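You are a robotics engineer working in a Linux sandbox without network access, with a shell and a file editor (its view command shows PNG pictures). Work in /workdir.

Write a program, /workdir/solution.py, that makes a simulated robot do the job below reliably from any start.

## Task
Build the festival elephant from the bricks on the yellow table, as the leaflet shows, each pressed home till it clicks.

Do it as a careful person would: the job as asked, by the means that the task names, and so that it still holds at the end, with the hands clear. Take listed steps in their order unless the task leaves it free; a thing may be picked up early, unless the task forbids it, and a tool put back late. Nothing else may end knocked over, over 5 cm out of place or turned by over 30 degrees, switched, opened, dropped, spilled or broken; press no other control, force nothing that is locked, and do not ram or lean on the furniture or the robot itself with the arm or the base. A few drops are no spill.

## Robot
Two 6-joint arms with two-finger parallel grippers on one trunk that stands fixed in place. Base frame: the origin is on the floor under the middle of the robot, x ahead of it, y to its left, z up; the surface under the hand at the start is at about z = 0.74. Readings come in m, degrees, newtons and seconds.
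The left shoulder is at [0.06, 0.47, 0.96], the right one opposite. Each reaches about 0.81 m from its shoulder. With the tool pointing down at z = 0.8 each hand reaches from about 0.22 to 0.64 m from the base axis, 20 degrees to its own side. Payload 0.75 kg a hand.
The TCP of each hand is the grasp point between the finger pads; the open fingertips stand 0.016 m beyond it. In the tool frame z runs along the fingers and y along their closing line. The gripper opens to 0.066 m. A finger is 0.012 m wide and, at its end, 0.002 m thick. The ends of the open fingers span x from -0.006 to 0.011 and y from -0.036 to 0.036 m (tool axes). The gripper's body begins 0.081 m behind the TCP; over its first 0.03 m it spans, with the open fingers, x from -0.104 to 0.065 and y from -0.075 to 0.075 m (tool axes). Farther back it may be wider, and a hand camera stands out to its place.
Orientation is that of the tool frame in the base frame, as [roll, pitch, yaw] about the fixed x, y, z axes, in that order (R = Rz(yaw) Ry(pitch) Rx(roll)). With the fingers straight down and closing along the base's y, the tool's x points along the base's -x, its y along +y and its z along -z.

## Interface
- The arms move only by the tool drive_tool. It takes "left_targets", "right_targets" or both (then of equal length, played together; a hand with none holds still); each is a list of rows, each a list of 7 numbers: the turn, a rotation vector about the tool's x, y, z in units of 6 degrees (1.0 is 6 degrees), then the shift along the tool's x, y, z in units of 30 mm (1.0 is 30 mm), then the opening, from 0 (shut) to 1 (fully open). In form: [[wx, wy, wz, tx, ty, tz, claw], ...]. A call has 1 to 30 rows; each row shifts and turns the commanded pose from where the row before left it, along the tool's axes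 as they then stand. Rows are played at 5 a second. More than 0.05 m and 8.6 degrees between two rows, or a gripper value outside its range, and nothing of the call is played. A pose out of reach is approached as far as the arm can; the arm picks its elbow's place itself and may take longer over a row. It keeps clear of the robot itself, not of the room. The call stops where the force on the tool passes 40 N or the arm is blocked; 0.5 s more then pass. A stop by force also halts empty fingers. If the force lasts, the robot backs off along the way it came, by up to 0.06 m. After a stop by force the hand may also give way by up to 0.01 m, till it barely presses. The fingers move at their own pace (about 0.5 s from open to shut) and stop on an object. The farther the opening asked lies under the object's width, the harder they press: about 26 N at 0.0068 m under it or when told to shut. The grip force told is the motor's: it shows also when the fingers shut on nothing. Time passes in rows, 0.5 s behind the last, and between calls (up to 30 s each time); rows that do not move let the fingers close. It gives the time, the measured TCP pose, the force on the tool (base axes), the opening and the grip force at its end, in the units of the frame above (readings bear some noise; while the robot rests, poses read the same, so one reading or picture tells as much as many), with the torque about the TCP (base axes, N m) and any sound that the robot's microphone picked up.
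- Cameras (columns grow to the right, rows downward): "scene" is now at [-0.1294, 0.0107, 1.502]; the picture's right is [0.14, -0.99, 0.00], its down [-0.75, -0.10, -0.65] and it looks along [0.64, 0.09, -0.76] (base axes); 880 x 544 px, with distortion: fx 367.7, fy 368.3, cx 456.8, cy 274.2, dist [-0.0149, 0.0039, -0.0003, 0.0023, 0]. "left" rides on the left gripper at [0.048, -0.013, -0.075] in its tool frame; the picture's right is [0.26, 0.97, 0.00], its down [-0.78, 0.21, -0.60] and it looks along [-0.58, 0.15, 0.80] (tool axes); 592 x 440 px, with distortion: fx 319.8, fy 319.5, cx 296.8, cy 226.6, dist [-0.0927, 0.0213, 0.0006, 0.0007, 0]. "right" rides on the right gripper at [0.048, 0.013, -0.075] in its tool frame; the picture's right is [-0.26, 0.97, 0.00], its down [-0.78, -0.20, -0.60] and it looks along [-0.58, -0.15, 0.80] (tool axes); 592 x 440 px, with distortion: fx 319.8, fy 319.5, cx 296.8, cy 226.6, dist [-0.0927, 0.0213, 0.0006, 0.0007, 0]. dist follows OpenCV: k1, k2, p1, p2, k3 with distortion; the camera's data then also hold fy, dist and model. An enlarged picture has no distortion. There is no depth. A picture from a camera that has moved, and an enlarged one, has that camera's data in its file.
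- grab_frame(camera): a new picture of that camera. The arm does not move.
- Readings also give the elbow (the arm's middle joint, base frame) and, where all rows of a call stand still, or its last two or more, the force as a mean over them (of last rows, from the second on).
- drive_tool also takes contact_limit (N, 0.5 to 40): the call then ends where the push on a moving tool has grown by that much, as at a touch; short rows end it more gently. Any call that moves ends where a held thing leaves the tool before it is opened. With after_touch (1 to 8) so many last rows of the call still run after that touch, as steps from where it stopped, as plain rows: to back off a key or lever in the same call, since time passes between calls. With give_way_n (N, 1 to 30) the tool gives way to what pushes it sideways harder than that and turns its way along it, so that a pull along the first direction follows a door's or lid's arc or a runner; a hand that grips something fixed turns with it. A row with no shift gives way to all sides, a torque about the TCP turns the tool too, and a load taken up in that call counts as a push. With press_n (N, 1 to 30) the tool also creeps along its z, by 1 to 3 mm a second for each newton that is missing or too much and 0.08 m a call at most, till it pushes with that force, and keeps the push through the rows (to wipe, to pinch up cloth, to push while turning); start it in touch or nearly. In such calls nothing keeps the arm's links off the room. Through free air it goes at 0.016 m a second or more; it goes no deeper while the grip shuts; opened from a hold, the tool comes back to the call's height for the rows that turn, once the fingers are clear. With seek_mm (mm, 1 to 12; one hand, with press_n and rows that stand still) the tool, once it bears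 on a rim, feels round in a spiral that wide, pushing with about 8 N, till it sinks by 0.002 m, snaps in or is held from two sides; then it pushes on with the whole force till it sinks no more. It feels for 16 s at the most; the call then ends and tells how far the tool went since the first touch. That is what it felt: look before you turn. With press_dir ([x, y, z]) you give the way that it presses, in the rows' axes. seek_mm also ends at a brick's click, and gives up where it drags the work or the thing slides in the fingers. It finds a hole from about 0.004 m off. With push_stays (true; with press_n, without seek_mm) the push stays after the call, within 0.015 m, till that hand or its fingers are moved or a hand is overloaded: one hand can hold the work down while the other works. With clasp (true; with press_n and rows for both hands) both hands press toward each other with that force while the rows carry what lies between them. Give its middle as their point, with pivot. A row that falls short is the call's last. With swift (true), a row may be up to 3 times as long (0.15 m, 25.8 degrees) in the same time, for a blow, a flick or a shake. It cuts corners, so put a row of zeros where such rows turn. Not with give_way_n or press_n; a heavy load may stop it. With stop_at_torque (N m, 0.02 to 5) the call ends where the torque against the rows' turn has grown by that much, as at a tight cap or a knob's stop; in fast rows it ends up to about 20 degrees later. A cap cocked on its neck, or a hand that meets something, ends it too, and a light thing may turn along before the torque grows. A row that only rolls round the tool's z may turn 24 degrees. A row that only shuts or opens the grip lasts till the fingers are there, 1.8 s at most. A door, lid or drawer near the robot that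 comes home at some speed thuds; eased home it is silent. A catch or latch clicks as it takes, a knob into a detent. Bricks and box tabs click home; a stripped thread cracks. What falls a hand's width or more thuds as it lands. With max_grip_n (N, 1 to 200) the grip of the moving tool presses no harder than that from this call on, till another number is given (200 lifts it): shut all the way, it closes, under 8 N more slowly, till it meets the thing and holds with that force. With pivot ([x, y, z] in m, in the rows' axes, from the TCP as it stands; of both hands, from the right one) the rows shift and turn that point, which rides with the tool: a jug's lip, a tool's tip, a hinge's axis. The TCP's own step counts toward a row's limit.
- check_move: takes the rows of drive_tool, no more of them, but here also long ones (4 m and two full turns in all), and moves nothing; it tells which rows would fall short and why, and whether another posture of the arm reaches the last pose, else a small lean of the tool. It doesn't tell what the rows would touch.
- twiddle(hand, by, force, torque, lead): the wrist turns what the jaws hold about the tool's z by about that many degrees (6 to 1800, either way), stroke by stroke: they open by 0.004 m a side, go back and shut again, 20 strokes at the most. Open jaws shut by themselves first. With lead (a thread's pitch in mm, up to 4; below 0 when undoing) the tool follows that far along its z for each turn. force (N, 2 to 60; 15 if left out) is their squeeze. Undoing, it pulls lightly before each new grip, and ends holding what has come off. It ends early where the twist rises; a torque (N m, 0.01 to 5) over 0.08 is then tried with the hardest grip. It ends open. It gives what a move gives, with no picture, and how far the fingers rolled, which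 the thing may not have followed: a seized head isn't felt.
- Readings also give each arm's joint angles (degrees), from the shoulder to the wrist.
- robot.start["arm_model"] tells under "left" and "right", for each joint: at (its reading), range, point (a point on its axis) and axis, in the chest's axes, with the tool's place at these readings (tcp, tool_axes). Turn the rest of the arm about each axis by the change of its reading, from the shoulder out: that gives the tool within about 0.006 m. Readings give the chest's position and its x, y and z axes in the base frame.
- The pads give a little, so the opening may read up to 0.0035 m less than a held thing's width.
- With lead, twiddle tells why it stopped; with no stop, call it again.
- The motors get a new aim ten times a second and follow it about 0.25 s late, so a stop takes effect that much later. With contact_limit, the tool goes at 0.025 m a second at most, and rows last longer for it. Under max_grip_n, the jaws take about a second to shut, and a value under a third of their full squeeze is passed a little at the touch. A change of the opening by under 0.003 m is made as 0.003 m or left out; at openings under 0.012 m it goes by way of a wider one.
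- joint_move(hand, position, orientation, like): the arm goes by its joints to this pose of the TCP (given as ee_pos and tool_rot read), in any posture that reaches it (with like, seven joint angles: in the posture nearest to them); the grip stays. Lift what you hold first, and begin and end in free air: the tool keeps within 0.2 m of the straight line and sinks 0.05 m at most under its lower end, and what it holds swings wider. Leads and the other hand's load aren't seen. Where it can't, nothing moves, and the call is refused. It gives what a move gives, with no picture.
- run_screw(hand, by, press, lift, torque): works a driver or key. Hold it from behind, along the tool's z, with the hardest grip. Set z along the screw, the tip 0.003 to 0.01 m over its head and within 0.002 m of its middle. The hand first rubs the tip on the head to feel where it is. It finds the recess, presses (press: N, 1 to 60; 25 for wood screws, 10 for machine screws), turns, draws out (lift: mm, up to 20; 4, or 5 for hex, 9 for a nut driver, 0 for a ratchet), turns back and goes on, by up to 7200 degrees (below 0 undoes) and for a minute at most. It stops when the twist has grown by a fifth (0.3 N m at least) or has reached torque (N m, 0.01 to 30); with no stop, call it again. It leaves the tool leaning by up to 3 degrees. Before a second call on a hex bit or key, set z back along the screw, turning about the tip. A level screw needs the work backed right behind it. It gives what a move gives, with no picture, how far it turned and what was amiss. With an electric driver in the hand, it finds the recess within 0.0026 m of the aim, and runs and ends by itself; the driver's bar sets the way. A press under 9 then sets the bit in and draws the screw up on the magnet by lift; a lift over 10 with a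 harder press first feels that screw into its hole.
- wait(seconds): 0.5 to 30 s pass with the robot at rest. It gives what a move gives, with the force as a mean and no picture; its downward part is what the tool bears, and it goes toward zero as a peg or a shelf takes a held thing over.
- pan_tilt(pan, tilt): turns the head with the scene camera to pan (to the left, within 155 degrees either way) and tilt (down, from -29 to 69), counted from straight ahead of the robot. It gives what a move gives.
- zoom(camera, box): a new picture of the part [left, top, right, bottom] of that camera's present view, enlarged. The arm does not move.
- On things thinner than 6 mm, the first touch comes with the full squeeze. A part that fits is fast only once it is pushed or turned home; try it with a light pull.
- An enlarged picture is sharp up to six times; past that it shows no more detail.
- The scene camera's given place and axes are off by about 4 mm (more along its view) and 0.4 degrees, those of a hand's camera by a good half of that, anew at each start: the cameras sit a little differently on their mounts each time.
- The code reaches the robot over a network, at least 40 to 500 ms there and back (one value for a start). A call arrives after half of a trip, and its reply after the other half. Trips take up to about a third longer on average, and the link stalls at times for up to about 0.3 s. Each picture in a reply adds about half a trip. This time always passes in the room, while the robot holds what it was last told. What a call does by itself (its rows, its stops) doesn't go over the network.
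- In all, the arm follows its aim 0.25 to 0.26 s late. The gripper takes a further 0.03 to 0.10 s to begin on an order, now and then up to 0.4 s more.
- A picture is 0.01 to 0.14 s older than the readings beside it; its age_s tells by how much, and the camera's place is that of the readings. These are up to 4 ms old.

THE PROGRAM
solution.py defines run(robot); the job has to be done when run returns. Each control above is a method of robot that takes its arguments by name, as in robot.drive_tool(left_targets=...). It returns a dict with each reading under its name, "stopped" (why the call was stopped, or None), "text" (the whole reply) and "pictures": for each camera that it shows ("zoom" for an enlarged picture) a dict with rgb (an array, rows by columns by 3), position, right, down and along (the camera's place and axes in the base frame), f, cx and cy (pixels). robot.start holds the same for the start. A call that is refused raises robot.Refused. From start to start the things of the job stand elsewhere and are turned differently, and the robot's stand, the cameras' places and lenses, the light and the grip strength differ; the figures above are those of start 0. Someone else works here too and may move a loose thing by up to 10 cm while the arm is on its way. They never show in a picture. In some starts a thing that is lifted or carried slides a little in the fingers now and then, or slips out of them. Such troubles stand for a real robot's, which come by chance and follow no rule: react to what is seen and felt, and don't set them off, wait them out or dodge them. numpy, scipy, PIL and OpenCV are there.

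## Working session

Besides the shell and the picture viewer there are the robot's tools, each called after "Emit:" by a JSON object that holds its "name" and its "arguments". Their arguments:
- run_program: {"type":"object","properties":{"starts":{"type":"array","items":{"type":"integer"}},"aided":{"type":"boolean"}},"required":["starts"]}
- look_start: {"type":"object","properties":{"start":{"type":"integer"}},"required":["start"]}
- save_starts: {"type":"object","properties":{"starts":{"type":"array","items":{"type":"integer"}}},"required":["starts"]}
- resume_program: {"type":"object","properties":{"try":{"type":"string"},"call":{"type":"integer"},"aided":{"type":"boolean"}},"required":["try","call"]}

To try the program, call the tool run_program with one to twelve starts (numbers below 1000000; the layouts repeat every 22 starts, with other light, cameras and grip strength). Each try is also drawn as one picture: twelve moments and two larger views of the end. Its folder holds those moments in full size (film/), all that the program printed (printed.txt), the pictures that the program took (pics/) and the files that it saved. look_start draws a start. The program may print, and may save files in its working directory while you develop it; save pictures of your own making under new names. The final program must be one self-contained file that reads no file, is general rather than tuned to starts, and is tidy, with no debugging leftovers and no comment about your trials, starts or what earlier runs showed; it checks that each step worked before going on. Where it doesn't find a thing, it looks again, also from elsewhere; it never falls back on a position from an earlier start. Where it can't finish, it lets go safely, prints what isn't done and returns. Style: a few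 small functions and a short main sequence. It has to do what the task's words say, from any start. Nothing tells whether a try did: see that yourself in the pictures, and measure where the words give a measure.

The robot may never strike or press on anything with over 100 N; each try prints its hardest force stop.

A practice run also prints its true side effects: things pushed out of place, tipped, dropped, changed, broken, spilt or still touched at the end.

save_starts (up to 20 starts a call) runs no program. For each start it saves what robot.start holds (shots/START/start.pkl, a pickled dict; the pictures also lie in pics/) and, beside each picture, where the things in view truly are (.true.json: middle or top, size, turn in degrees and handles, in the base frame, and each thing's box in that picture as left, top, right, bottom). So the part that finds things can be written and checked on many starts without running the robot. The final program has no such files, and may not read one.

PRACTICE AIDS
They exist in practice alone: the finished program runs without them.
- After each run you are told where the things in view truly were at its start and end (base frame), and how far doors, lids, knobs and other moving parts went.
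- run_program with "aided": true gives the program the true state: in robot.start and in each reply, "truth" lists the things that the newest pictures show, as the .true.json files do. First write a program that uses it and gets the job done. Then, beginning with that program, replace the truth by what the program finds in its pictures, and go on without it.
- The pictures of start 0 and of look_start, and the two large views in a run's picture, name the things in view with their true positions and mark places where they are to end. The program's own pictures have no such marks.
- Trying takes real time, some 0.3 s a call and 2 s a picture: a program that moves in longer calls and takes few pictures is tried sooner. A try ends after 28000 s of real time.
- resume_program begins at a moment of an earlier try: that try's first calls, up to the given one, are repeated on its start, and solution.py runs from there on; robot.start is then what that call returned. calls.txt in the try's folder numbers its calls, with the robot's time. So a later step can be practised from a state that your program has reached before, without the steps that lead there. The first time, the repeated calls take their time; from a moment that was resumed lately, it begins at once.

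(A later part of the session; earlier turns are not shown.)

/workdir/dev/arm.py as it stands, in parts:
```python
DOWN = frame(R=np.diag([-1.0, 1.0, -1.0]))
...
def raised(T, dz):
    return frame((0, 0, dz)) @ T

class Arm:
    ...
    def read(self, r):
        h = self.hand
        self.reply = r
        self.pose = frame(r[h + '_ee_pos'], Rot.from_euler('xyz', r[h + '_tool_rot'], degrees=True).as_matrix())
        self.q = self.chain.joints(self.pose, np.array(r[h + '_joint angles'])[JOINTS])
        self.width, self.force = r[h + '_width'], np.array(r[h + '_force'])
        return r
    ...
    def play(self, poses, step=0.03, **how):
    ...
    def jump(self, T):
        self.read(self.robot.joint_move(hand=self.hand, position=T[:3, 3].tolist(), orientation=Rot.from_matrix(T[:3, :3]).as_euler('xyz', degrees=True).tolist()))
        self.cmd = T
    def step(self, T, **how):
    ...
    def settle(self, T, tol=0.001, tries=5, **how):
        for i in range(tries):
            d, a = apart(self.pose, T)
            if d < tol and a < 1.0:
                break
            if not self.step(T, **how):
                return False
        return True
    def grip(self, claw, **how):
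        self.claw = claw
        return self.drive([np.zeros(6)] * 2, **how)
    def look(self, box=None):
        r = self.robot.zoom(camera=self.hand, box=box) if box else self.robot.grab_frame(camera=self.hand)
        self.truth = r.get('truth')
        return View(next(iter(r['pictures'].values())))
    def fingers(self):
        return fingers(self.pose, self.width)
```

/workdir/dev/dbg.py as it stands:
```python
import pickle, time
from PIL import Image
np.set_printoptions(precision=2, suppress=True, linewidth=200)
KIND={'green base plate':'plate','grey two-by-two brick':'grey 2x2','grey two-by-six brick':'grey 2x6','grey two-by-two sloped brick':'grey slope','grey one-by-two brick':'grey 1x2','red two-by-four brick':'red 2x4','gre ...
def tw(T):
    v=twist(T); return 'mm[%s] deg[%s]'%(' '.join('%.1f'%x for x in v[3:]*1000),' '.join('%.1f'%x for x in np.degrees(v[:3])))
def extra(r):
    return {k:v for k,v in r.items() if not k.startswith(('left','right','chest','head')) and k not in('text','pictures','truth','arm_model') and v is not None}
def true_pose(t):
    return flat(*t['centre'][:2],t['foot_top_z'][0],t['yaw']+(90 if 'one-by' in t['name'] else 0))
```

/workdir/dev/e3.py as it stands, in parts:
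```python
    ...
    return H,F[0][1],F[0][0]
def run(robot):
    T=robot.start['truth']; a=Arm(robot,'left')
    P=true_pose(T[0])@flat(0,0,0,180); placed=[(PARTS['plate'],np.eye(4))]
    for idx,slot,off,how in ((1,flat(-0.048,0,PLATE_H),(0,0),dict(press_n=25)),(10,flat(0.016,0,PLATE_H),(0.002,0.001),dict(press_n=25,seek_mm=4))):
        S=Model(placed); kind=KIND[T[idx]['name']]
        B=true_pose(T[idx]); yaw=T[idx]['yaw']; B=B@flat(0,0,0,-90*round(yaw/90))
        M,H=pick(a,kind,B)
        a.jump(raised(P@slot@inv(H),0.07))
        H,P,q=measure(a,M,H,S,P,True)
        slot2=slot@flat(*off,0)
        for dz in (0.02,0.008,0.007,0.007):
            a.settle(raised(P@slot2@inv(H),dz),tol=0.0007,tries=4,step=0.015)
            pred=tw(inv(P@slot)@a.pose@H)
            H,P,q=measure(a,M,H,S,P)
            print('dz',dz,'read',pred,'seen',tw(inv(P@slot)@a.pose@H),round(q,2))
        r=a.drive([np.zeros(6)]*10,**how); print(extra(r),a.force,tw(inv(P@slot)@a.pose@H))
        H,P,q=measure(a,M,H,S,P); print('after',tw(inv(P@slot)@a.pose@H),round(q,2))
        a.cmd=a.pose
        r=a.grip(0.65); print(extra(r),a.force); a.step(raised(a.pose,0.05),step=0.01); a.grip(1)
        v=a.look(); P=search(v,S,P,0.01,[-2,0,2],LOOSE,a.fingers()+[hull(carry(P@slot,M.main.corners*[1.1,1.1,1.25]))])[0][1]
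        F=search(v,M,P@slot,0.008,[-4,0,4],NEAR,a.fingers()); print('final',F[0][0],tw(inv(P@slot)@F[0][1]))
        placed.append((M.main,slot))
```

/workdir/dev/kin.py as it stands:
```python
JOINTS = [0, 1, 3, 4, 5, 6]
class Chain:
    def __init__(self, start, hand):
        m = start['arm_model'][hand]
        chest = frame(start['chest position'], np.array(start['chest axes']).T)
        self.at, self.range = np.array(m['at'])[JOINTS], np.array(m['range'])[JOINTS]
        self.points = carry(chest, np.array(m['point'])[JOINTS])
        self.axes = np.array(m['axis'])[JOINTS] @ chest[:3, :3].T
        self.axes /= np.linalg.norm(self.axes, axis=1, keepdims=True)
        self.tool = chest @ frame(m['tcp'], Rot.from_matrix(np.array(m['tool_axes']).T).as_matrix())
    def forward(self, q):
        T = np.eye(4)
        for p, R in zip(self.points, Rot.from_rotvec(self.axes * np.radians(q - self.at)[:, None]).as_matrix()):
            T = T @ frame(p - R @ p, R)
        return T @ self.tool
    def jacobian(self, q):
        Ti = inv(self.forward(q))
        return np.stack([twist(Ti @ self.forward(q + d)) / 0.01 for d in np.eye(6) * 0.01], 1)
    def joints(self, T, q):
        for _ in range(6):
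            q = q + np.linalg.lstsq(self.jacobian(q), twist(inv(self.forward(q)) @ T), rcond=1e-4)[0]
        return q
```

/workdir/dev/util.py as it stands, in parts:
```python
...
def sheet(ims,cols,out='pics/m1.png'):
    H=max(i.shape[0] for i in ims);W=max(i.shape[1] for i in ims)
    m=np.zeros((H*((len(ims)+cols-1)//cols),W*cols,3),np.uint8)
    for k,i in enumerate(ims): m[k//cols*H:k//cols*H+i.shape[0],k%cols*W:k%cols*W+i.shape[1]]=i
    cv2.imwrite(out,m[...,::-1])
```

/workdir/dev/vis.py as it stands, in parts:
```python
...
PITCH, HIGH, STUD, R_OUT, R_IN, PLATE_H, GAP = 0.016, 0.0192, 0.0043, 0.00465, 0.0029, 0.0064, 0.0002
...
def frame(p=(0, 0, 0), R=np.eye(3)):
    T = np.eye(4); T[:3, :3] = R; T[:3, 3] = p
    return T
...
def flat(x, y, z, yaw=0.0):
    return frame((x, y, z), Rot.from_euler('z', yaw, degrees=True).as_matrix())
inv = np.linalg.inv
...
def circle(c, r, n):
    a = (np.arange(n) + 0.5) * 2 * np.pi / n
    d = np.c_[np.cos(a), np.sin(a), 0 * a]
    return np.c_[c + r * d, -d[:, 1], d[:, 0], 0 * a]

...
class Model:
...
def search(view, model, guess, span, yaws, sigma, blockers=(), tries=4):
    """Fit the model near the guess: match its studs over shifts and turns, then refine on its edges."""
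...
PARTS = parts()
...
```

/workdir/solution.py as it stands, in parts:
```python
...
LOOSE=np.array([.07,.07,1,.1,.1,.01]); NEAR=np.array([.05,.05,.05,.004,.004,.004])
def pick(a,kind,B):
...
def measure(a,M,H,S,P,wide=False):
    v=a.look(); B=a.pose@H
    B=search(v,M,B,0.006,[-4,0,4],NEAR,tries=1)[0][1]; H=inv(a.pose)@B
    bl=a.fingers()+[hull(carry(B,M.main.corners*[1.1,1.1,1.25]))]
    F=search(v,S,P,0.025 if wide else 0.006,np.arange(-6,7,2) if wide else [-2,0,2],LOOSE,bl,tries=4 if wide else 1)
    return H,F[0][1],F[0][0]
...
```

Emit:
{"name": "run_program", "arguments": {"starts": [12], "aided": true}}

```text
start 12: the program crashed; ended at 82 s after 74 calls; force stops 0; side effects: none; picture: runs/008_start12/film.png
truly, at the start (base frame, m): green base plate middle [0.519, 0.189, 0.745], turned -92.0 degrees; grey two-by-two brick middle [0.306, 0.589, 0.752], turned 126.0 degrees; grey two-by-two brick middle [0.417, 0.009, 0.752], turned -124.0 degrees; grey two-by-six brick middle [0.627, 0.211, 0.752], turned -114.0 degrees; grey two-by-two sloped brick middle [0.58, 0.409, 0.752], turned 10.0 degrees; grey one-by-two brick middle [0.413, 0.597, 0.752], turned 22.0 degrees; red two-by-four brick middle [0.451, -0.065, 0.752], turned -19.0 degrees; grey two-by-four brick middle [0.596, -0.175, 0.752], turned 138.0 degrees; pink two-by-four brick middle [0.315, 0.296, 0.752], turned 137.0 degrees; grey two-by-two sloped brick middle [0.353, 0.202, 0.752], turned 61.0 degrees; blue two-by-two brick middle [0.31, 0.386, 0.752], turned 110.0 degrees; orange round brick middle [0.391, 0.126, 0.752], turned -51.0 degrees
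truly, at the end (base frame, m): green base plate middle [0.52, 0.195, 0.745], turned -93.0 degrees; grey two-by-two brick middle [0.524, 0.144, 0.762], turned 177.0 degrees; grey two-by-two brick middle [0.417, 0.009, 0.752], turned -124.0 degrees; grey two-by-six brick middle [0.627, 0.211, 0.752], turned -114.0 degrees; grey two-by-two sloped brick middle [0.58, 0.409, 0.752], turned 10.0 degrees; grey one-by-two brick middle [0.413, 0.597, 0.752], turned 22.0 degrees; red two-by-four brick middle [0.451, -0.065, 0.752], turned -19.0 degrees; grey two-by-four brick middle [0.596, -0.175, 0.752], turned 138.0 degrees; pink two-by-four brick middle [0.315, 0.296, 0.752], turned 137.0 degrees; grey two-by-two sloped brick middle [0.353, 0.202, 0.752], turned 61.0 degrees; blue two-by-two brick middle [0.519, 0.197, 0.762], turned 175.0 degrees; orange round brick middle [0.391, 0.126, 0.752], turned -51.0 degrees; elephant leaflet middle [0.838, 0.114, 0.873], turned -105.0 degrees
grasp err mm[2.0 -0.8 -3.0] deg[0.5 -0.9 -0.1]
held 0.8 mm[-0.1 0.2 0.8] deg[0.4 0.2 0.1] 0.0308
dz 0.02 read mm[-0.2 0.8 18.7] deg[0.3 -0.2 -0.0] seen mm[-2.2 1.7 18.9] deg[0.2 -0.0 -0.4] 0.8
dz 0.008 read mm[1.0 -0.7 6.8] deg[0.0 0.1 -0.1] seen mm[0.6 0.1 6.2] deg[0.1 -0.2 -0.1] 0.81
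dz 0.007 read mm[0.8 1.7 5.0] deg[0.3 -0.3 0.1] seen mm[0.9 1.7 4.9] deg[0.3 -0.5 0.1] 0.81
dz 0.007 read mm[-0.5 0.3 8.9] deg[0.0 -0.1 -0.2] seen mm[-0.2 -0.1 8.8] deg[-0.0 0.1 -0.3] 0.81
{'time': 28.9} [-5.7  6.2 23.6] mm[-9.4 -15.6 4.6] deg[-3.1 2.2 0.0]
after mm[-2.9 -21.1 5.4] deg[-2.5 -0.1 0.1] 0.62
{'time': 30.4} [-3.2  3.1 20.3]
final 0.8161325787677933 mm[-3.1 -6.7 5.4] deg[-0.1 -0.2 0.1]
grasp err mm[0.7 -2.8 -0.2] deg[0.3 0.4 -0.3]
held 0.83 mm[1.9 0.9 0.3] deg[0.6 -0.4 0.2] 0.0308
dz 0.02 read mm[0.6 1.0 17.1] deg[0.2 0.1 0.1] seen mm[-1.6 0.8 18.2] deg[-0.3 -0.2 -0.1] 0.59
dz 0.008 read mm[2.9 1.3 8.0] deg[0.2 -0.2 0.1] seen mm[2.5 1.6 8.1] deg[-0.3 -0.2 0.1] 0.61
dz 0.007 read mm[1.9 1.2 7.0] deg[-0.0 -0.1 -0.2] seen mm[2.0 1.0 7.0] deg[-0.0 -0.2 -0.2] 0.59
dz 0.007 read mm[2.0 1.0 7.0] deg[-0.0 -0.2 -0.2] seen mm[2.1 1.1 7.0] deg[0.1 -0.3 -0.3] 0.59
{'time': 76.8, 'the left tool went since the first touch': [0.0, -0.0007, -0.0001]} [ 3.6 -4.9  9.1] mm[0.8 -0.4 4.3] deg[-0.8 0.7 -2.3]
after mm[1.9 1.4 4.8] deg[-0.9 0.4 -1.9] 0.6
{'time': 78.0} [ 1.  -1.8  5.1]
Traceback (most recent call last):
  File "solution.py", line 401, in run
    F=search(v,M,P@slot,0.008,[-4,0,4],NEAR,a.fingers()); print('final',F[0][0],tw(inv(P@slot)@F[0][1]))
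                                                                        ~^^^
IndexError: list index out of range
```

```bash
cd /workdir
python3 - <<'EOF'
s=open('/workdir/dev/e3.py').read()
s=s[:s.index('def run')]
open('/workdir/dev/e3lib.py','w').write(s)
open('/workdir/dev/e4.py','w').write('''
def run(robot):
    T=robot.start['truth']; a=Arm(robot,'left'); log=[]
    def rec(tag):
        qc=a.chain.joints(a.cmd,a.q); J=a.chain.jacobian(a.q)*180/np.pi; R=a.pose[:3,:3]
        W=np.r_[R.T@np.array(a.reply['left_ft_torque']),R.T@a.force]
        log.append((qc,a.q,J.T@W,a.force,a.pose))
        print(tag,'dq',qc-a.q,'tau',J.T@W,'F',a.force,'p',a.pose[:3,3]*1000,a.reply['stopped'] or '')
    t=T[9]; B=true_pose(t)@flat(0,0,0,0)
    a.jump(raised(flat(0.5,0.3,0.8)@DOWN,0)); a.grip(0)
    G=flat(0.5,0.3,0.762)@DOWN
    a.settle(G,step=0.01); rec('near')
    q0=a.chain.joints(a.cmd,a.q)
    for k in (.3,.6,1,1.5,2,2.5,3,3.5,4,3,2,1):
        a.play([a.chain.forward(q0+k*np.array([0,1,0.7,0,0,0]))]); rec(k)
    q1=q0+2.5*np.array([0,1,0.7,0,0,0])
    for j,amp in ((0,1.5),(2,1),(3,3),(4,2),(5,3)):
        for s in (1,-1):
            a.play([a.chain.forward(q1+s*amp*np.eye(6)[j])]); rec(f'j{j}')
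    pickle.dump(log,open('log.pkl','wb'))
''')
EOF
cat dev/vis.py dev/kin.py dev/arm.py dev/dbg.py dev/e3lib.py dev/e4.py > solution.py
```

```text
(no output)
```

Emit:
{"name": "run_program", "arguments": {"starts": [12], "aided": true}}

```text
start 12: the program ran to its end; ended at 25 s after 28 calls; force stops 0; side effects: none; picture: runs/009_start12/film.png
truly, at the start (base frame, m): green base plate middle [0.519, 0.189, 0.745], turned -92.0 degrees; grey two-by-two brick middle [0.306, 0.589, 0.752], turned 126.0 degrees; grey two-by-two brick middle [0.417, 0.009, 0.752], turned -124.0 degrees; grey two-by-six brick middle [0.627, 0.211, 0.752], turned -114.0 degrees; grey two-by-two sloped brick middle [0.58, 0.409, 0.752], turned 10.0 degrees; grey one-by-two brick middle [0.413, 0.597, 0.752], turned 22.0 degrees; red two-by-four brick middle [0.451, -0.065, 0.752], turned -19.0 degrees; grey two-by-four brick middle [0.596, -0.175, 0.752], turned 138.0 degrees; pink two-by-four brick middle [0.315, 0.296, 0.752], turned 137.0 degrees; grey two-by-two sloped brick middle [0.353, 0.202, 0.752], turned 61.0 degrees; blue two-by-two brick middle [0.31, 0.386, 0.752], turned 110.0 degrees; orange round brick middle [0.391, 0.126, 0.752], turned -51.0 degrees
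truly, at the end (base frame, m): green base plate middle [0.519, 0.189, 0.745], turned -92.0 degrees; grey two-by-two brick middle [0.306, 0.589, 0.752], turned 126.0 degrees; grey two-by-two brick middle [0.417, 0.009, 0.752], turned -124.0 degrees; grey two-by-six brick middle [0.627, 0.211, 0.752], turned -114.0 degrees; grey two-by-two sloped brick middle [0.58, 0.409, 0.752], turned 10.0 degrees; grey one-by-two brick middle [0.413, 0.597, 0.752], turned 22.0 degrees; red two-by-four brick middle [0.451, -0.065, 0.752], turned -19.0 degrees; grey two-by-four brick middle [0.596, -0.175, 0.752], turned 138.0 degrees; pink two-by-four brick middle [0.315, 0.296, 0.752], turned 137.0 degrees; grey two-by-two sloped brick middle [0.353, 0.202, 0.752], turned 61.0 degrees; blue two-by-two brick middle [0.31, 0.386, 0.752], turned 110.0 degrees; orange round brick middle [0.391, 0.126, 0.752], turned -51.0 degrees; elephant leaflet middle [0.838, 0.114, 0.873], turned -105.0 degrees
.28 -0.1   0.13  0.  ] F [-0.4  0.9 -0.1] p [499.4 301.6 761.2] 
1.5 dq [-0.02 -0.41 -0.04  0.01  0.11 -0.04] tau [-0.29 -0.28 -0.16 -0.13 -0.05 -0.01] F [0.2 0.6 0.5] p [498.2 302.6 760.8] 
2 dq [ 0.01 -0.16 -0.28 -0.1   0.45  0.16] tau [-0.21 -3.25 -1.26 -0.06  0.26 -0.  ] F [-0.8  0.8  7.5] p [494.7 303.9 756.4] 
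2.5 dq [ 0.01  0.34  0.07 -0.1   0.45  0.16] tau [-0.04 -4.43 -2.45  0.03 -0.21  0.02] F [ 0.9 -0.3  9. ] p [494.7 303.9 756.4] 
3 dq [ 0.03  0.82  0.44 -0.1   0.45  0.18] tau [-0.06 -8.41 -4.86 -0.06 -0.46 -0.02] F [ 2.6 -0.8 16.9] p [494.8 304.  756.3] 
3.5 dq [ 0.02  1.35  0.76 -0.1   0.46  0.17] tau [ 0.31 -9.22 -6.25  0.13 -1.31  0.03] F [ 5.  -2.7 16.8] p [494.7 304.  756.4] 
4 dq [ 0.03  1.82  1.14 -0.1   0.45  0.18] tau [  0.22 -11.16  -7.11   0.04  -1.09   0.  ] F [ 5.2 -2.5 21.4] p [494.8 304.  756.3] 
3 dq [ 0.02  0.67  0.78 -0.12 -0.04  0.18] tau [-0.24 -6.1  -3.23 -0.05 -0.12  0.01] F [ 1.1  0.1 12.7] p [494.8 303.9 756.4] 
2 dq [ 0.01 -0.33  0.09 -0.12 -0.06  0.17] tau [ 0.32 -3.99 -2.32  0.06 -0.32 -0.02] F [ 0.8 -1.   7.8] p [494.8 303.8 756.5] 
1 dq [-0.   -1.34 -0.57 -0.08 -0.32  0.24] tau [ 0.44  0.7   0.48  0.15  0.09 -0.  ] F [-0.8 -0.7 -1.3] p [494.2 304.  756.6] 
j0 dq [ 1.34  0.16  0.47  0.12 -0.15  0.05] tau [-1.39 -6.26 -3.53 -0.52 -0.19 -0.01] F [ 2.9  2.1 12.9] p [494.4 303.2 756.5] 
j0 dq [-1.56  0.19  0.41 -0.11 -0.05  0.3 ] tau [ 1.71 -5.98 -4.14  0.55 -0.88 -0.04] F [ 2.5 -4.8 10.8] p [494.5 303.3 756.5] 
j2 dq [-0.05  0.35  1.11 -0.15  0.31  0.13] tau [-0.09 -6.87 -6.06 -0.02 -1.86 -0.  ] F [ 8.6 -3.1 10.6] p [494.3 303.4 756.6] 
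j2 dq [-0.05  0.08 -0.37 -0.21 -0.34  0.17] tau [ 0.4  -2.56  0.54  0.13  1.23 -0.01] F [-6.   1.4  8.1] p [494.5 303.1 756.5] 
j3 dq [ 0.71  0.07  0.67  0.68 -0.38  0.03] tau [-1.61 -6.38 -3.18 -0.58  0.06 -0.07] F [ 1.7  3.2 13.7] p [494.9 303.4 756.7] 
j3 dq [-0.83  0.11  0.52 -0.98 -0.26  0.1 ] tau [ 1.68 -2.6  -1.15  0.6   0.16 -0.01] F [-1.5 -3.3  5.9] p [494.2 303.  756.4] 
j4 dq [-0.23  0.08  0.6   0.32  0.78  0.08] tau [-0.3  -4.99 -4.3  -0.15 -1.38 -0.03] F [ 5.9 -1.5  7.6] p [491.5 304.3 756.5] 
j4 dq [-0.11  0.36 -0.06  0.06 -2.23  0.04] tau [-0.22 -7.18  1.46 -0.03  3.67  0.05] F [-14.9   6.1  23.3] p [491.5 304.5 756.1] 
j5 dq [-0.15  0.4  -0.09  0.08 -0.28  0.6 ] tau [ 0.39 -6.9  -2.07  0.08  0.95 -0.04] F [-4.2  0.8 16.8] p [491.2 304.4 756.3] 
j5 dq [-0.14  0.43 -0.13  0.15 -0.23 -0.75] tau [-0.16 -6.34 -2.18 -0.01  0.68  0.05] F [-2.7  1.3 15. ] p [491.3 304.6 756.4]
```

```bash
cd /workdir
cat > dev/e5.py <<'EOF'
STIFF=np.array([1.05,4.6,4.0,0.7,1.7,0.7])
def run(robot):
    T=robot.start['truth']; a=Arm(robot,'left')
    P=true_pose(T[0])@flat(0,0,0,180); placed=[(PARTS['plate'],np.eye(4))]
    idx,slot=1,flat(-0.048,0,PLATE_H)
    S=Model(placed); kind=KIND[T[idx]['name']]
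    B=true_pose(T[idx]); yaw=T[idx]['yaw']; B=B@flat(0,0,0,-90*round(yaw/90))
    M,H=pick(a,kind,B)
    a.jump(raised(P@slot@inv(H),0.07))
    H,P,q=measure(a,M,H,S,P,True)
    a.settle(raised(P@slot@inv(H),0.02),tol=0.002)
    for off in ((0.0015,0),(0,0.001),(0,0)):
        slot2=slot@flat(*off,0); print('OFF',off)
        for dz in (0.008,0.006):
            H,P,q=measure(a,M,H,S,P)
            a.settle(raised(P@slot2@inv(H),dz),tol=0.0006,tries=6,step=0.015)
        for dz in (None,0.004,0.002,0.0,-0.002):
            if dz is not None: a.step(raised(P@slot2@inv(H),dz))
            pred=tw(inv(P@slot)@a.pose@H)
            H,P,q=measure(a,M,H,S,P)
            print('dz',dz,'read',pred,'seen',tw(inv(P@slot)@a.pose@H),'F',a.force,extra(a.reply))
        if off!=(0,0): a.step(raised(P@slot2@inv(H),0.014))
    q0=a.q.copy(); J=a.chain.jacobian(a.q)*180/np.pi
    per=J.T@np.r_[0,0,0,a.pose[:3,:3].T@[0,0,-1]]/STIFF
    for F in (5,10,15,20,25,30):
        a.play([a.chain.forward(q0+per*F-a.lag[1]*[0,1,1,0,0,0])])
        H,P,q=measure(a,M,H,S,P)
        print('F',F,'seen',tw(inv(P@slot)@a.pose@H),'H',tw(flat(0,0,0.0225)@DOWN@H),'F',a.force,extra(a.reply))
EOF
cat dev/vis.py dev/kin.py dev/arm.py dev/dbg.py dev/e3lib.py dev/e5.py > solution.py
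```

```text
(no output)
```

Emit:
{"name": "run_program", "arguments": {"starts": [12], "aided": true}}

```text
start 12: the program ran to its end; ended at 71 s after 99 calls; force stops 0; side effects: elephant is still touched; picture: runs/010_start12/film.png
truly, at the start (base frame, m): green base plate middle [0.519, 0.189, 0.745], turned -92.0 degrees; grey two-by-two brick middle [0.306, 0.589, 0.752], turned 126.0 degrees; grey two-by-two brick middle [0.417, 0.009, 0.752], turned -124.0 degrees; grey two-by-six brick middle [0.627, 0.211, 0.752], turned -114.0 degrees; grey two-by-two sloped brick middle [0.58, 0.409, 0.752], turned 10.0 degrees; grey one-by-two brick middle [0.413, 0.597, 0.752], turned 22.0 degrees; red two-by-four brick middle [0.451, -0.065, 0.752], turned -19.0 degrees; grey two-by-four brick middle [0.596, -0.175, 0.752], turned 138.0 degrees; pink two-by-four brick middle [0.315, 0.296, 0.752], turned 137.0 degrees; grey two-by-two sloped brick middle [0.353, 0.202, 0.752], turned 61.0 degrees; blue two-by-two brick middle [0.31, 0.386, 0.752], turned 110.0 degrees; orange round brick middle [0.391, 0.126, 0.752], turned -51.0 degrees
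truly, at the end (base frame, m): green base plate middle [0.523, 0.177, 0.745], turned -93.0 degrees; grey two-by-two brick middle [0.521, 0.129, 0.758], turned 178.0 degrees; grey two-by-two brick middle [0.417, 0.009, 0.752], turned -124.0 degrees; grey two-by-six brick middle [0.627, 0.211, 0.752], turned -114.0 degrees; grey two-by-two sloped brick middle [0.58, 0.409, 0.752], turned 10.0 degrees; red two-by-four brick middle [0.451, -0.065, 0.752], turned -19.0 degrees; grey two-by-four brick middle [0.596, -0.175, 0.752], turned 138.0 degrees; pink two-by-four brick middle [0.315, 0.296, 0.752], turned 137.0 degrees; grey two-by-two sloped brick middle [0.353, 0.202, 0.752], turned 61.0 degrees; blue two-by-two brick middle [0.31, 0.386, 0.752], turned 110.0 degrees; orange round brick middle [0.391, 0.126, 0.752], turned -51.0 degrees; elephant leaflet middle [0.838, 0.114, 0.873], turned -105.0 degrees
9  2.1  0.7] {'time': 26.8}
dz 0.004 read mm[2.0 1.4 3.9] deg[0.1 -0.3 -0.2] seen mm[1.7 1.1 4.7] deg[0.2 -0.3 -0.2] F [-4.2  3.1  4.3] {'time': 27.8}
dz 0.002 read mm[-0.8 -2.7 4.9] deg[-0.6 0.4 -0.3] seen mm[1.6 0.9 4.7] deg[-0.9 0.3 -0.8] F [-0.5  1.3  2.9] {'time': 28.9}
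dz 0.0 read mm[0.9 0.4 4.4] deg[-0.2 0.1 0.1] seen mm[1.5 0.8 4.8] deg[-0.1 0.1 0.1] F [-5.5  4.2  9.2] {'time': 30.0}
dz -0.002 read mm[-0.5 -2.7 4.9] deg[-0.4 0.3 0.2] seen mm[1.5 0.9 4.7] deg[-0.4 0.1 0.0] F [-5.7  3.3 13.8] {'time': 31.0}
OFF (0, 0.001)
dz None read mm[-0.3 1.6 5.9] deg[0.1 -0.0 -0.2] seen mm[0.0 1.7 6.1] deg[0.1 -0.0 -0.2] F [-5.1  2.9  0.5] {'time': 42.5}
dz 0.004 read mm[-3.8 -3.8 5.3] deg[-0.7 0.6 0.1] seen mm[-3.5 -3.6 5.0] deg[-0.7 0.8 0.4] F [-3.3  3.5  0.7] {'time': 43.7}
dz 0.002 read mm[0.7 4.2 4.7] deg[0.5 -0.6 -0.1] seen mm[-0.7 0.4 4.6] deg[0.7 -0.4 1.0] F [ 4.5 -3.8 -1.5] {'time': 44.7}
dz 0.0 read mm[-1.4 -0.4 3.7] deg[-0.4 0.3 0.3] seen mm[-0.2 -0.1 3.9] deg[-0.4 0.0 -0.0] F [ 3.9 -3.1  0.7] {'time': 45.8}
dz -0.002 read mm[-2.3 -1.6 3.7] deg[-0.7 0.4 -0.3] seen mm[-0.2 -0.1 3.7] deg[-0.6 0.5 0.0] F [-4.4  3.5  6.1] {'time': 46.9}
OFF (0, 0)
dz None read mm[-0.5 -0.8 5.8] deg[-0.1 0.1 0.0] seen mm[-0.1 -0.1 3.5] deg[0.2 -0.4 0.1] F [-3.5  3.4  0.8] {'time': 59.9}
dz 0.004 read mm[-1.5 0.4 4.8] deg[-0.1 0.2 0.4] seen mm[-0.2 -0.1 3.5] deg[0.1 -0.2 0.0] F [ 4.2 -3.8 -1.7] {'time': 61.0}
dz 0.002 read mm[-0.2 0.1 2.6] deg[0.1 -0.1 0.1] seen mm[-0.1 -0.1 3.5] deg[0.1 -0.2 0.1] F [ 5.4 -3.5 -2.2] {'time': 62.1}
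dz 0.0 read mm[0.8 0.1 -0.9] deg[-0.1 0.0 0.1] seen mm[-0.1 -0.1 1.8] deg[-0.8 0.9 0.1] F [ 0.4 -1.1 10.4] {'time': 63.4}
dz -0.002 read mm[-0.7 -0.4 1.2] deg[0.1 0.2 0.1] seen mm[-0.1 -0.1 1.4] deg[0.1 0.1 0.0] F [-5.1  3.   4.6] {'time': 64.5}
F 5 seen mm[-0.0 -0.0 0.6] deg[0.2 -0.2 0.0] H mm[-1.2 0.3 1.2] deg[0.6 0.4 0.3] F [ 1.6 -1.4 11.3] {'time': 65.6, 'heard': 'click'}
F 10 seen mm[-0.0 -0.0 0.6] deg[0.2 -0.2 0.0] H mm[-1.2 0.4 1.2] deg[0.7 0.3 0.3] F [ 1.8 -0.2 18.3] {'time': 66.7}
F 15 seen mm[-0.0 -0.0 0.5] deg[0.1 -0.4 0.1] H mm[-1.3 0.3 1.3] deg[0.6 0.1 0.4] F [ 2.1 -1.1 20.2] {'time': 67.7}
F 20 seen mm[-0.0 0.0 0.4] deg[0.1 -0.4 0.1] H mm[-1.2 0.3 1.3] deg[0.7 0.1 0.4] F [ 4.6 -3.8 31.2] {'time': 68.8}
F 25 seen mm[-0.0 -0.0 0.5] deg[0.0 -0.5 0.1] H mm[-1.2 0.3 1.5] deg[0.6 -0.1 0.4] F [ 8.  -5.5 33. ] {'time': 69.8}
F 30 seen mm[-0.0 -0.0 0.5] deg[-0.0 -0.5 0.1] H mm[-1.1 0.2 1.5] deg[0.5 -0.0 0.4] F [ 3.4 -2.6 32.2] {'time': 70.9}
```

```bash
cd /workdir && cat $(ls -d runs/* | tail -1)/printed.txt | head -10 | tr -s ' '
```

```text
grasp err mm[-0.7 -1.9 1.0] deg[-0.2 0.1 -0.1]
held 0.8 mm[-0.8 0.3 0.4] deg[1.0 0.4 0.3] 0.0308
OFF (0.0015, 0)
dz None read mm[1.5 0.5 5.7] deg[-0.1 -0.1 -0.2] seen mm[1.5 0.9 5.2] deg[-0.1 -0.1 -0.2] F [-1.9 2.1 0.7] {'time': 26.8}
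dz 0.004 read mm[2.0 1.4 3.9] deg[0.1 -0.3 -0.2] seen mm[1.7 1.1 4.7] deg[0.2 -0.3 -0.2] F [-4.2 3.1 4.3] {'time': 27.8}
dz 0.002 read mm[-0.8 -2.7 4.9] deg[-0.6 0.4 -0.3] seen mm[1.6 0.9 4.7] deg[-0.9 0.3 -0.8] F [-0.5 1.3 2.9] {'time': 28.9}
dz 0.0 read mm[0.9 0.4 4.4] deg[-0.2 0.1 0.1] seen mm[1.5 0.8 4.8] deg[-0.1 0.1 0.1] F [-5.5 4.2 9.2] {'time': 30.0}
dz -0.002 read mm[-0.5 -2.7 4.9] deg[-0.4 0.3 0.2] seen mm[1.5 0.9 4.7] deg[-0.4 0.1 0.0] F [-5.7 3.3 13.8] {'time': 31.0}
OFF (0, 0.001)
dz None read mm[-0.3 1.6 5.9] deg[0.1 -0.0 -0.2] seen mm[0.0 1.7 6.1] deg[0.1 -0.0 -0.2] F [-5.1 2.9 0.5] {'time': 42.5}
```

```bash
cd /workdir
cat > dev/e6.py <<'EOF'
def run(robot):
    T=robot.start['truth']; a=Arm(robot,'left'); log=[]
    P=true_pose(T[0]); S=Model([(PARTS['plate'],np.eye(4))])
    G=flat(*P[:2,3],0.80,0)@DOWN@flat(0.02,0,0)
    a.jump(raised(G,0.03)); a.play([G],step=0.01)
    v=a.look(); P=P0=search(v,S,P,0.025,np.arange(-6,7,2),LOOSE,a.fingers())[0][1]
    q0=a.chain.joints(a.cmd,a.q)
    sc=np.array([1,1.5,1.2,1,1,1])
    for k in list(range(0,16))+list(range(16,-22,-1))+list(range(-22,6)):
        qc=q0+k*0.06*sc
        a.play([a.chain.forward(qc)])
        v=a.look(); P=search(v,S,P,0.006,[0],LOOSE,a.fingers(),tries=1)[0][1]
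        true=P0@inv(P)@a.pose
        log.append((qc,a.q,a.chain.joints(true,a.q),a.pose,true,a.force))
    pickle.dump(log,open('log.pkl','wb'))
EOF
cat dev/vis.py dev/kin.py dev/arm.py dev/dbg.py dev/e3lib.py dev/e6.py > solution.py
cat > dev/plot.py <<'EOF'
import numpy as np, cv2
def plot(series,title='',W=620,H=380):
    im=np.full((H,W,3),255,np.uint8); cols=[(0,0,0),(220,0,0),(0,120,255),(0,160,0),(200,0,200),(200,150,0)]
    X=np.concatenate([s[0] for s in series]); Y=np.concatenate([s[1] for s in series])
    x0,x1,y0,y1=X.min(),X.max(),Y.min(),Y.max()
    f=lambda x,y:(int(45+(x-x0)/(x1-x0+1e-9)*(W-55)),int(H-20-(y-y0)/(y1-y0+1e-9)*(H-40)))
    st=10**np.floor(np.log10((y1-y0)/2.5)); st*= 5 if (y1-y0)/st>20 else 2 if (y1-y0)/st>10 else 1
    for y in np.arange(np.ceil(y0/st)*st,y1,st):
        cv2.line(im,f(x0,y),f(x1,y),(225,225,225)); cv2.putText(im,'%.2g'%round(y,6),(2,f(x0,y)[1]),0,0.4,(0,0,0))
    for c,(x,y) in zip(cols,series):
        p=[f(a,b) for a,b in zip(x,y)]
        for u,v in zip(p,p[1:]): cv2.line(im,u,v,c,1,cv2.LINE_AA)
        for u in p: cv2.circle(im,u,2,c,-1)
    cv2.putText(im,title+'  x:%.3g..%.3g'%(x0,x1),(50,14),0,0.5,(0,0,0)); return im
EOF
```

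```text
(no output)
```

Emit:
{"name": "run_program", "arguments": {"starts": [12], "aided": true}}

```text
start 12: the program ran to its end; ended at 89 s after 167 calls; force stops 0; side effects: none; picture: runs/011_start12/film.png
truly, at the start (base frame, m): green base plate middle [0.519, 0.189, 0.745], turned -92.0 degrees; grey two-by-two brick middle [0.306, 0.589, 0.752], turned 126.0 degrees; grey two-by-two brick middle [0.417, 0.009, 0.752], turned -124.0 degrees; grey two-by-six brick middle [0.627, 0.211, 0.752], turned -114.0 degrees; grey two-by-two sloped brick middle [0.58, 0.409, 0.752], turned 10.0 degrees; grey one-by-two brick middle [0.413, 0.597, 0.752], turned 22.0 degrees; red two-by-four brick middle [0.451, -0.065, 0.752], turned -19.0 degrees; grey two-by-four brick middle [0.596, -0.175, 0.752], turned 138.0 degrees; pink two-by-four brick middle [0.315, 0.296, 0.752], turned 137.0 degrees; grey two-by-two sloped brick middle [0.353, 0.202, 0.752], turned 61.0 degrees; blue two-by-two brick middle [0.31, 0.386, 0.752], turned 110.0 degrees; orange round brick middle [0.391, 0.126, 0.752], turned -51.0 degrees
truly, at the end (base frame, m): green base plate middle [0.519, 0.189, 0.745], turned -92.0 degrees; grey two-by-two brick middle [0.306, 0.589, 0.752], turned 126.0 degrees; grey two-by-two brick middle [0.417, 0.009, 0.752], turned -124.0 degrees; grey two-by-six brick middle [0.627, 0.211, 0.752], turned -114.0 degrees; grey two-by-two sloped brick middle [0.58, 0.409, 0.752], turned 10.0 degrees; grey one-by-two brick middle [0.413, 0.597, 0.752], turned 22.0 degrees; red two-by-four brick middle [0.451, -0.065, 0.752], turned -19.0 degrees; grey two-by-four brick middle [0.596, -0.175, 0.752], turned 138.0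 degrees; pink two-by-four brick middle [0.315, 0.296, 0.752], turned 137.0 degrees; grey two-by-two sloped brick middle [0.353, 0.202, 0.752], turned 61.0 degrees; blue two-by-two brick middle [0.31, 0.386, 0.752], turned 110.0 degrees; orange round brick middle [0.391, 0.126, 0.752], turned -51.0 degrees; elephant leaflet middle [0.838, 0.114, 0.873], turned -105.0 degrees
```

```bash
cd /workdir && cat > dev/t4.py <<'EOF'
import sys; sys.path.insert(0,'dev')
from util import *; from plot import plot
L=pickle.load(open(sorted(glob.glob('runs/*/log.pkl'))[-1],'rb'))
qc,qm,qt=[np.array([l[i] for l in L]) for i in range(3)]
n=np.arange(len(L))
sheet([plot([(n,qc[:,j]-qc[0,j]),(n,qm[:,j]-qc[0,j]),(n,qt[:,j]-qc[0,j])],f'joint {j}: cmd black, read red, seen blue') for j in range(6)]+[plot([(n,np.array([(l[4]-l[3])[j,3]*1000 for l in L])) for j in range(3)],'seen-read mm xyz')],3)
EOF
python3 dev/t4.py
```

```text
(no output)
```

View /workdir/pics/m1.png

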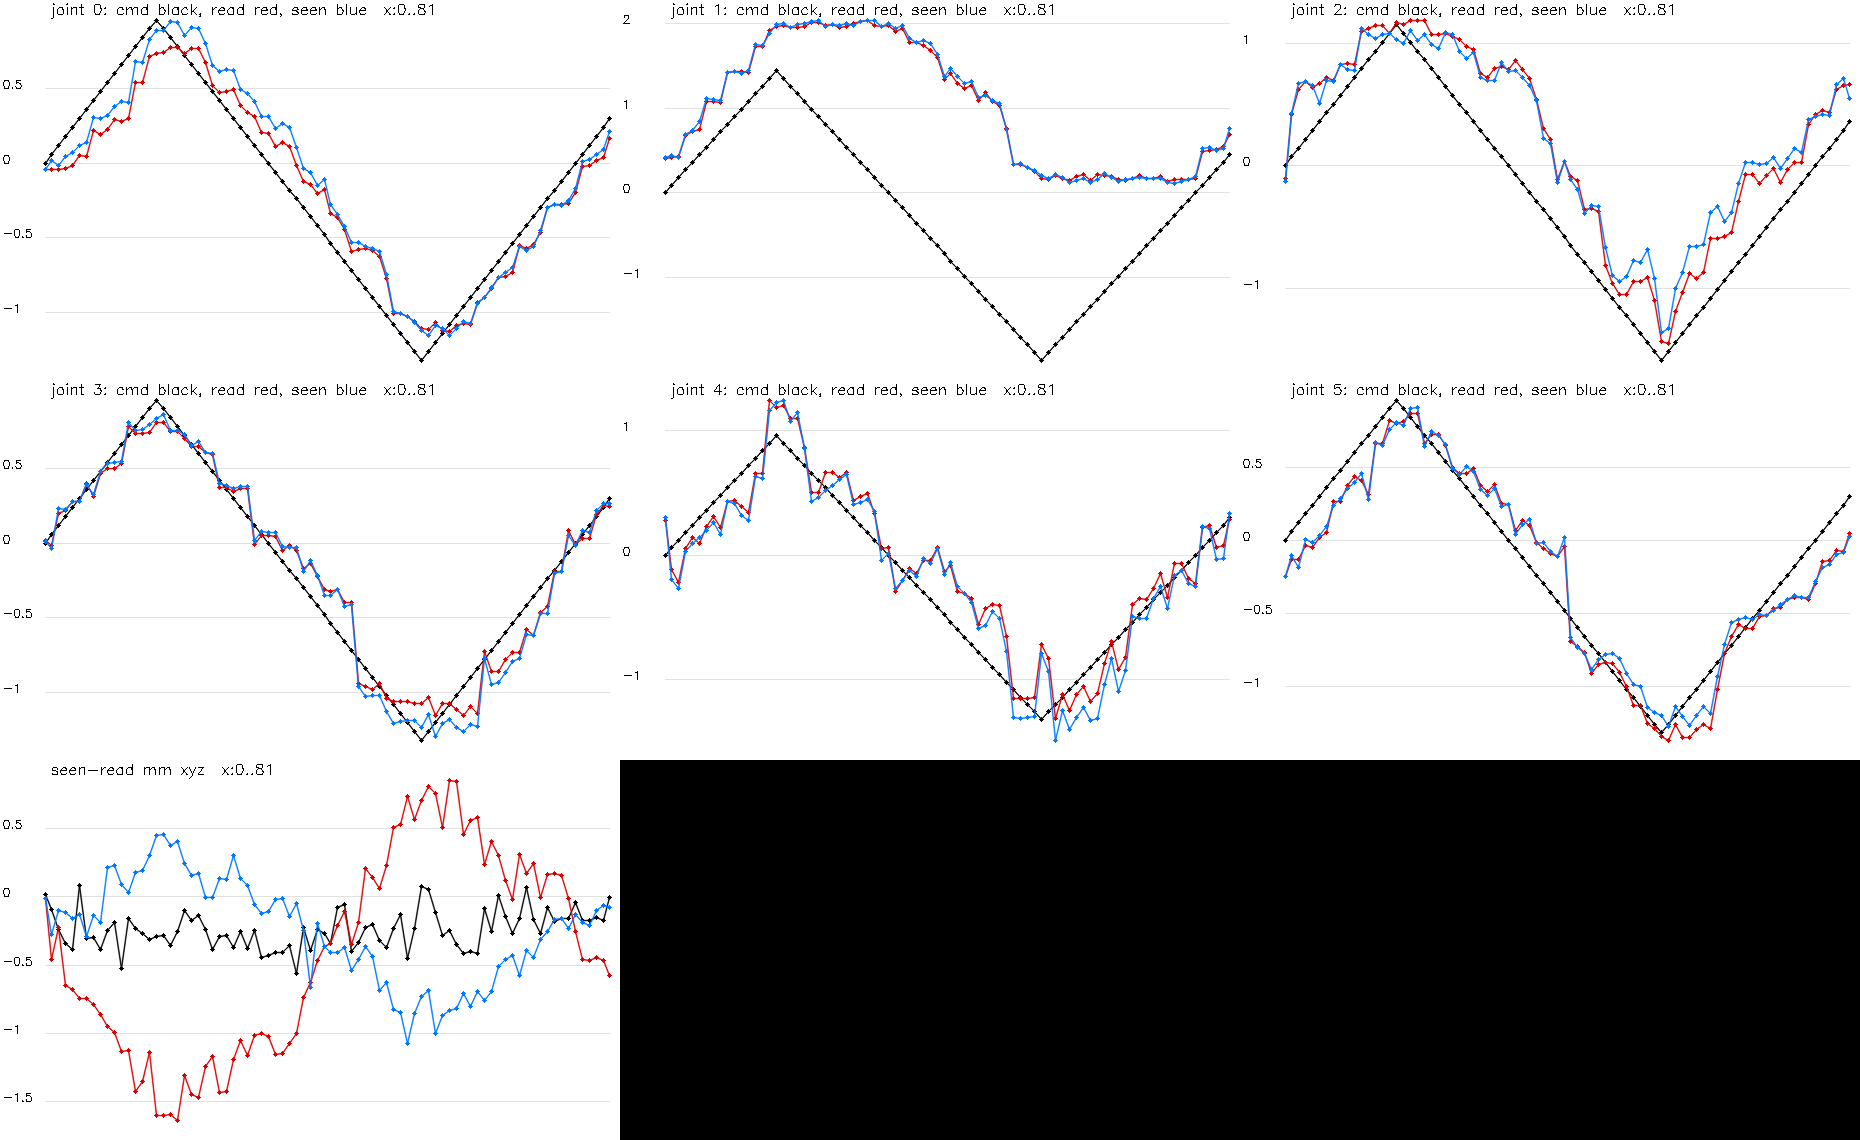

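```bash
cd /workdir && cat > dev/e7.py <<'EOF'
def run(robot):
    a=Arm(robot,'left'); log={}
    for r in (0.38,0.53):
        G=flat(0.06+r,0.47,0.86,0)@DOWN
        a.jump(raised(G,0.03)); a.play([G],step=0.01)
        for name,d,n in (('down',(0,0,-0.0003),30),('out',(0.0003,0,0),30),('side',(0,0.0003,0),30),('zero',(0,0,0),4)):
            L=[]
            for k in range(n):
                a.play([frame(d)@a.cmd]); L.append((a.chain.joints(a.cmd,a.q),a.q,a.cmd,a.pose))
            log[(r,name)]=L
    pickle.dump(log,open('log.pkl','wb'))
EOF
cat dev/vis.py dev/kin.py dev/arm.py dev/dbg.py dev/e3lib.py dev/e7.py > solution.py
```

```text
(no output)
```

Emit:
{"name": "run_program", "arguments": {"starts": [12]}}

```text
start 12: the program ran to its end; ended at 157 s after 192 calls; force stops 0; side effects: none; picture: runs/012_start12/film.png
truly, at the start (base frame, m): green base plate middle [0.519, 0.189, 0.745], turned -92.0 degrees; grey two-by-two brick middle [0.306, 0.589, 0.752], turned 126.0 degrees; grey two-by-two brick middle [0.417, 0.009, 0.752], turned -124.0 degrees; grey two-by-six brick middle [0.627, 0.211, 0.752], turned -114.0 degrees; grey two-by-two sloped brick middle [0.58, 0.409, 0.752], turned 10.0 degrees; grey one-by-two brick middle [0.413, 0.597, 0.752], turned 22.0 degrees; red two-by-four brick middle [0.451, -0.065, 0.752], turned -19.0 degrees; grey two-by-four brick middle [0.596, -0.175, 0.752], turned 138.0 degrees; pink two-by-four brick middle [0.315, 0.296, 0.752], turned 137.0 degrees; grey two-by-two sloped brick middle [0.353, 0.202, 0.752], turned 61.0 degrees; blue two-by-two brick middle [0.31, 0.386, 0.752], turned 110.0 degrees; orange round brick middle [0.391, 0.126, 0.752], turned -51.0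 degrees
truly, at the end (base frame, m): green base plate middle [0.519, 0.189, 0.745], turned -92.0 degrees; grey two-by-two brick middle [0.306, 0.589, 0.752], turned 126.0 degrees; grey two-by-two brick middle [0.417, 0.009, 0.752], turned -124.0 degrees; grey two-by-six brick middle [0.627, 0.211, 0.752], turned -114.0 degrees; grey two-by-two sloped brick middle [0.58, 0.409, 0.752], turned 10.0 degrees; grey one-by-two brick middle [0.413, 0.597, 0.752], turned 22.0 degrees; red two-by-four brick middle [0.451, -0.065, 0.752], turned -19.0 degrees; grey two-by-four brick middle [0.596, -0.175, 0.752], turned 138.0 degrees; pink two-by-four brick middle [0.315, 0.296, 0.752], turned 137.0 degrees; grey two-by-two sloped brick middle [0.353, 0.202, 0.752], turned 61.0 degrees; blue two-by-two brick middle [0.31, 0.386, 0.752], turned 110.0 degrees; orange round brick middle [0.391, 0.126, 0.752], turned -51.0 degrees; elephant leaflet middle [0.838, 0.114, 0.873], turned -105.0 degrees
```

```bash
cd /workdir && cat > dev/t5.py <<'EOF'
import sys; sys.path.insert(0,'dev')
from util import *; from plot import plot; from vis import *
D=pickle.load(open(sorted(glob.glob('runs/*/log.pkl'))[-1],'rb')); ims=[]
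for r in (0.38,0.53):
    L=sum([v for k,v in D.items() if k[0]==r],[]); n=np.arange(len(L))
    ims.append(plot([(n,np.array([(l[3]-L[0][2])[j,3]*1000 for l in L])) for j in range(3)]+[(n,np.array([(l[2]-L[0][2])[j,3]*1000 for l in L])) for j in range(3)],f'r={r} pos x black y red z blue',W=900))
    ims.append(plot([(n,np.array([(l[1]-L[0][0])[j] for l in L])) for j in range(6)],'joints k,r,b,g,m,y',W=900))
sheet(ims,2)
EOF
python3 dev/t5.py
```

```text
(no output)
```

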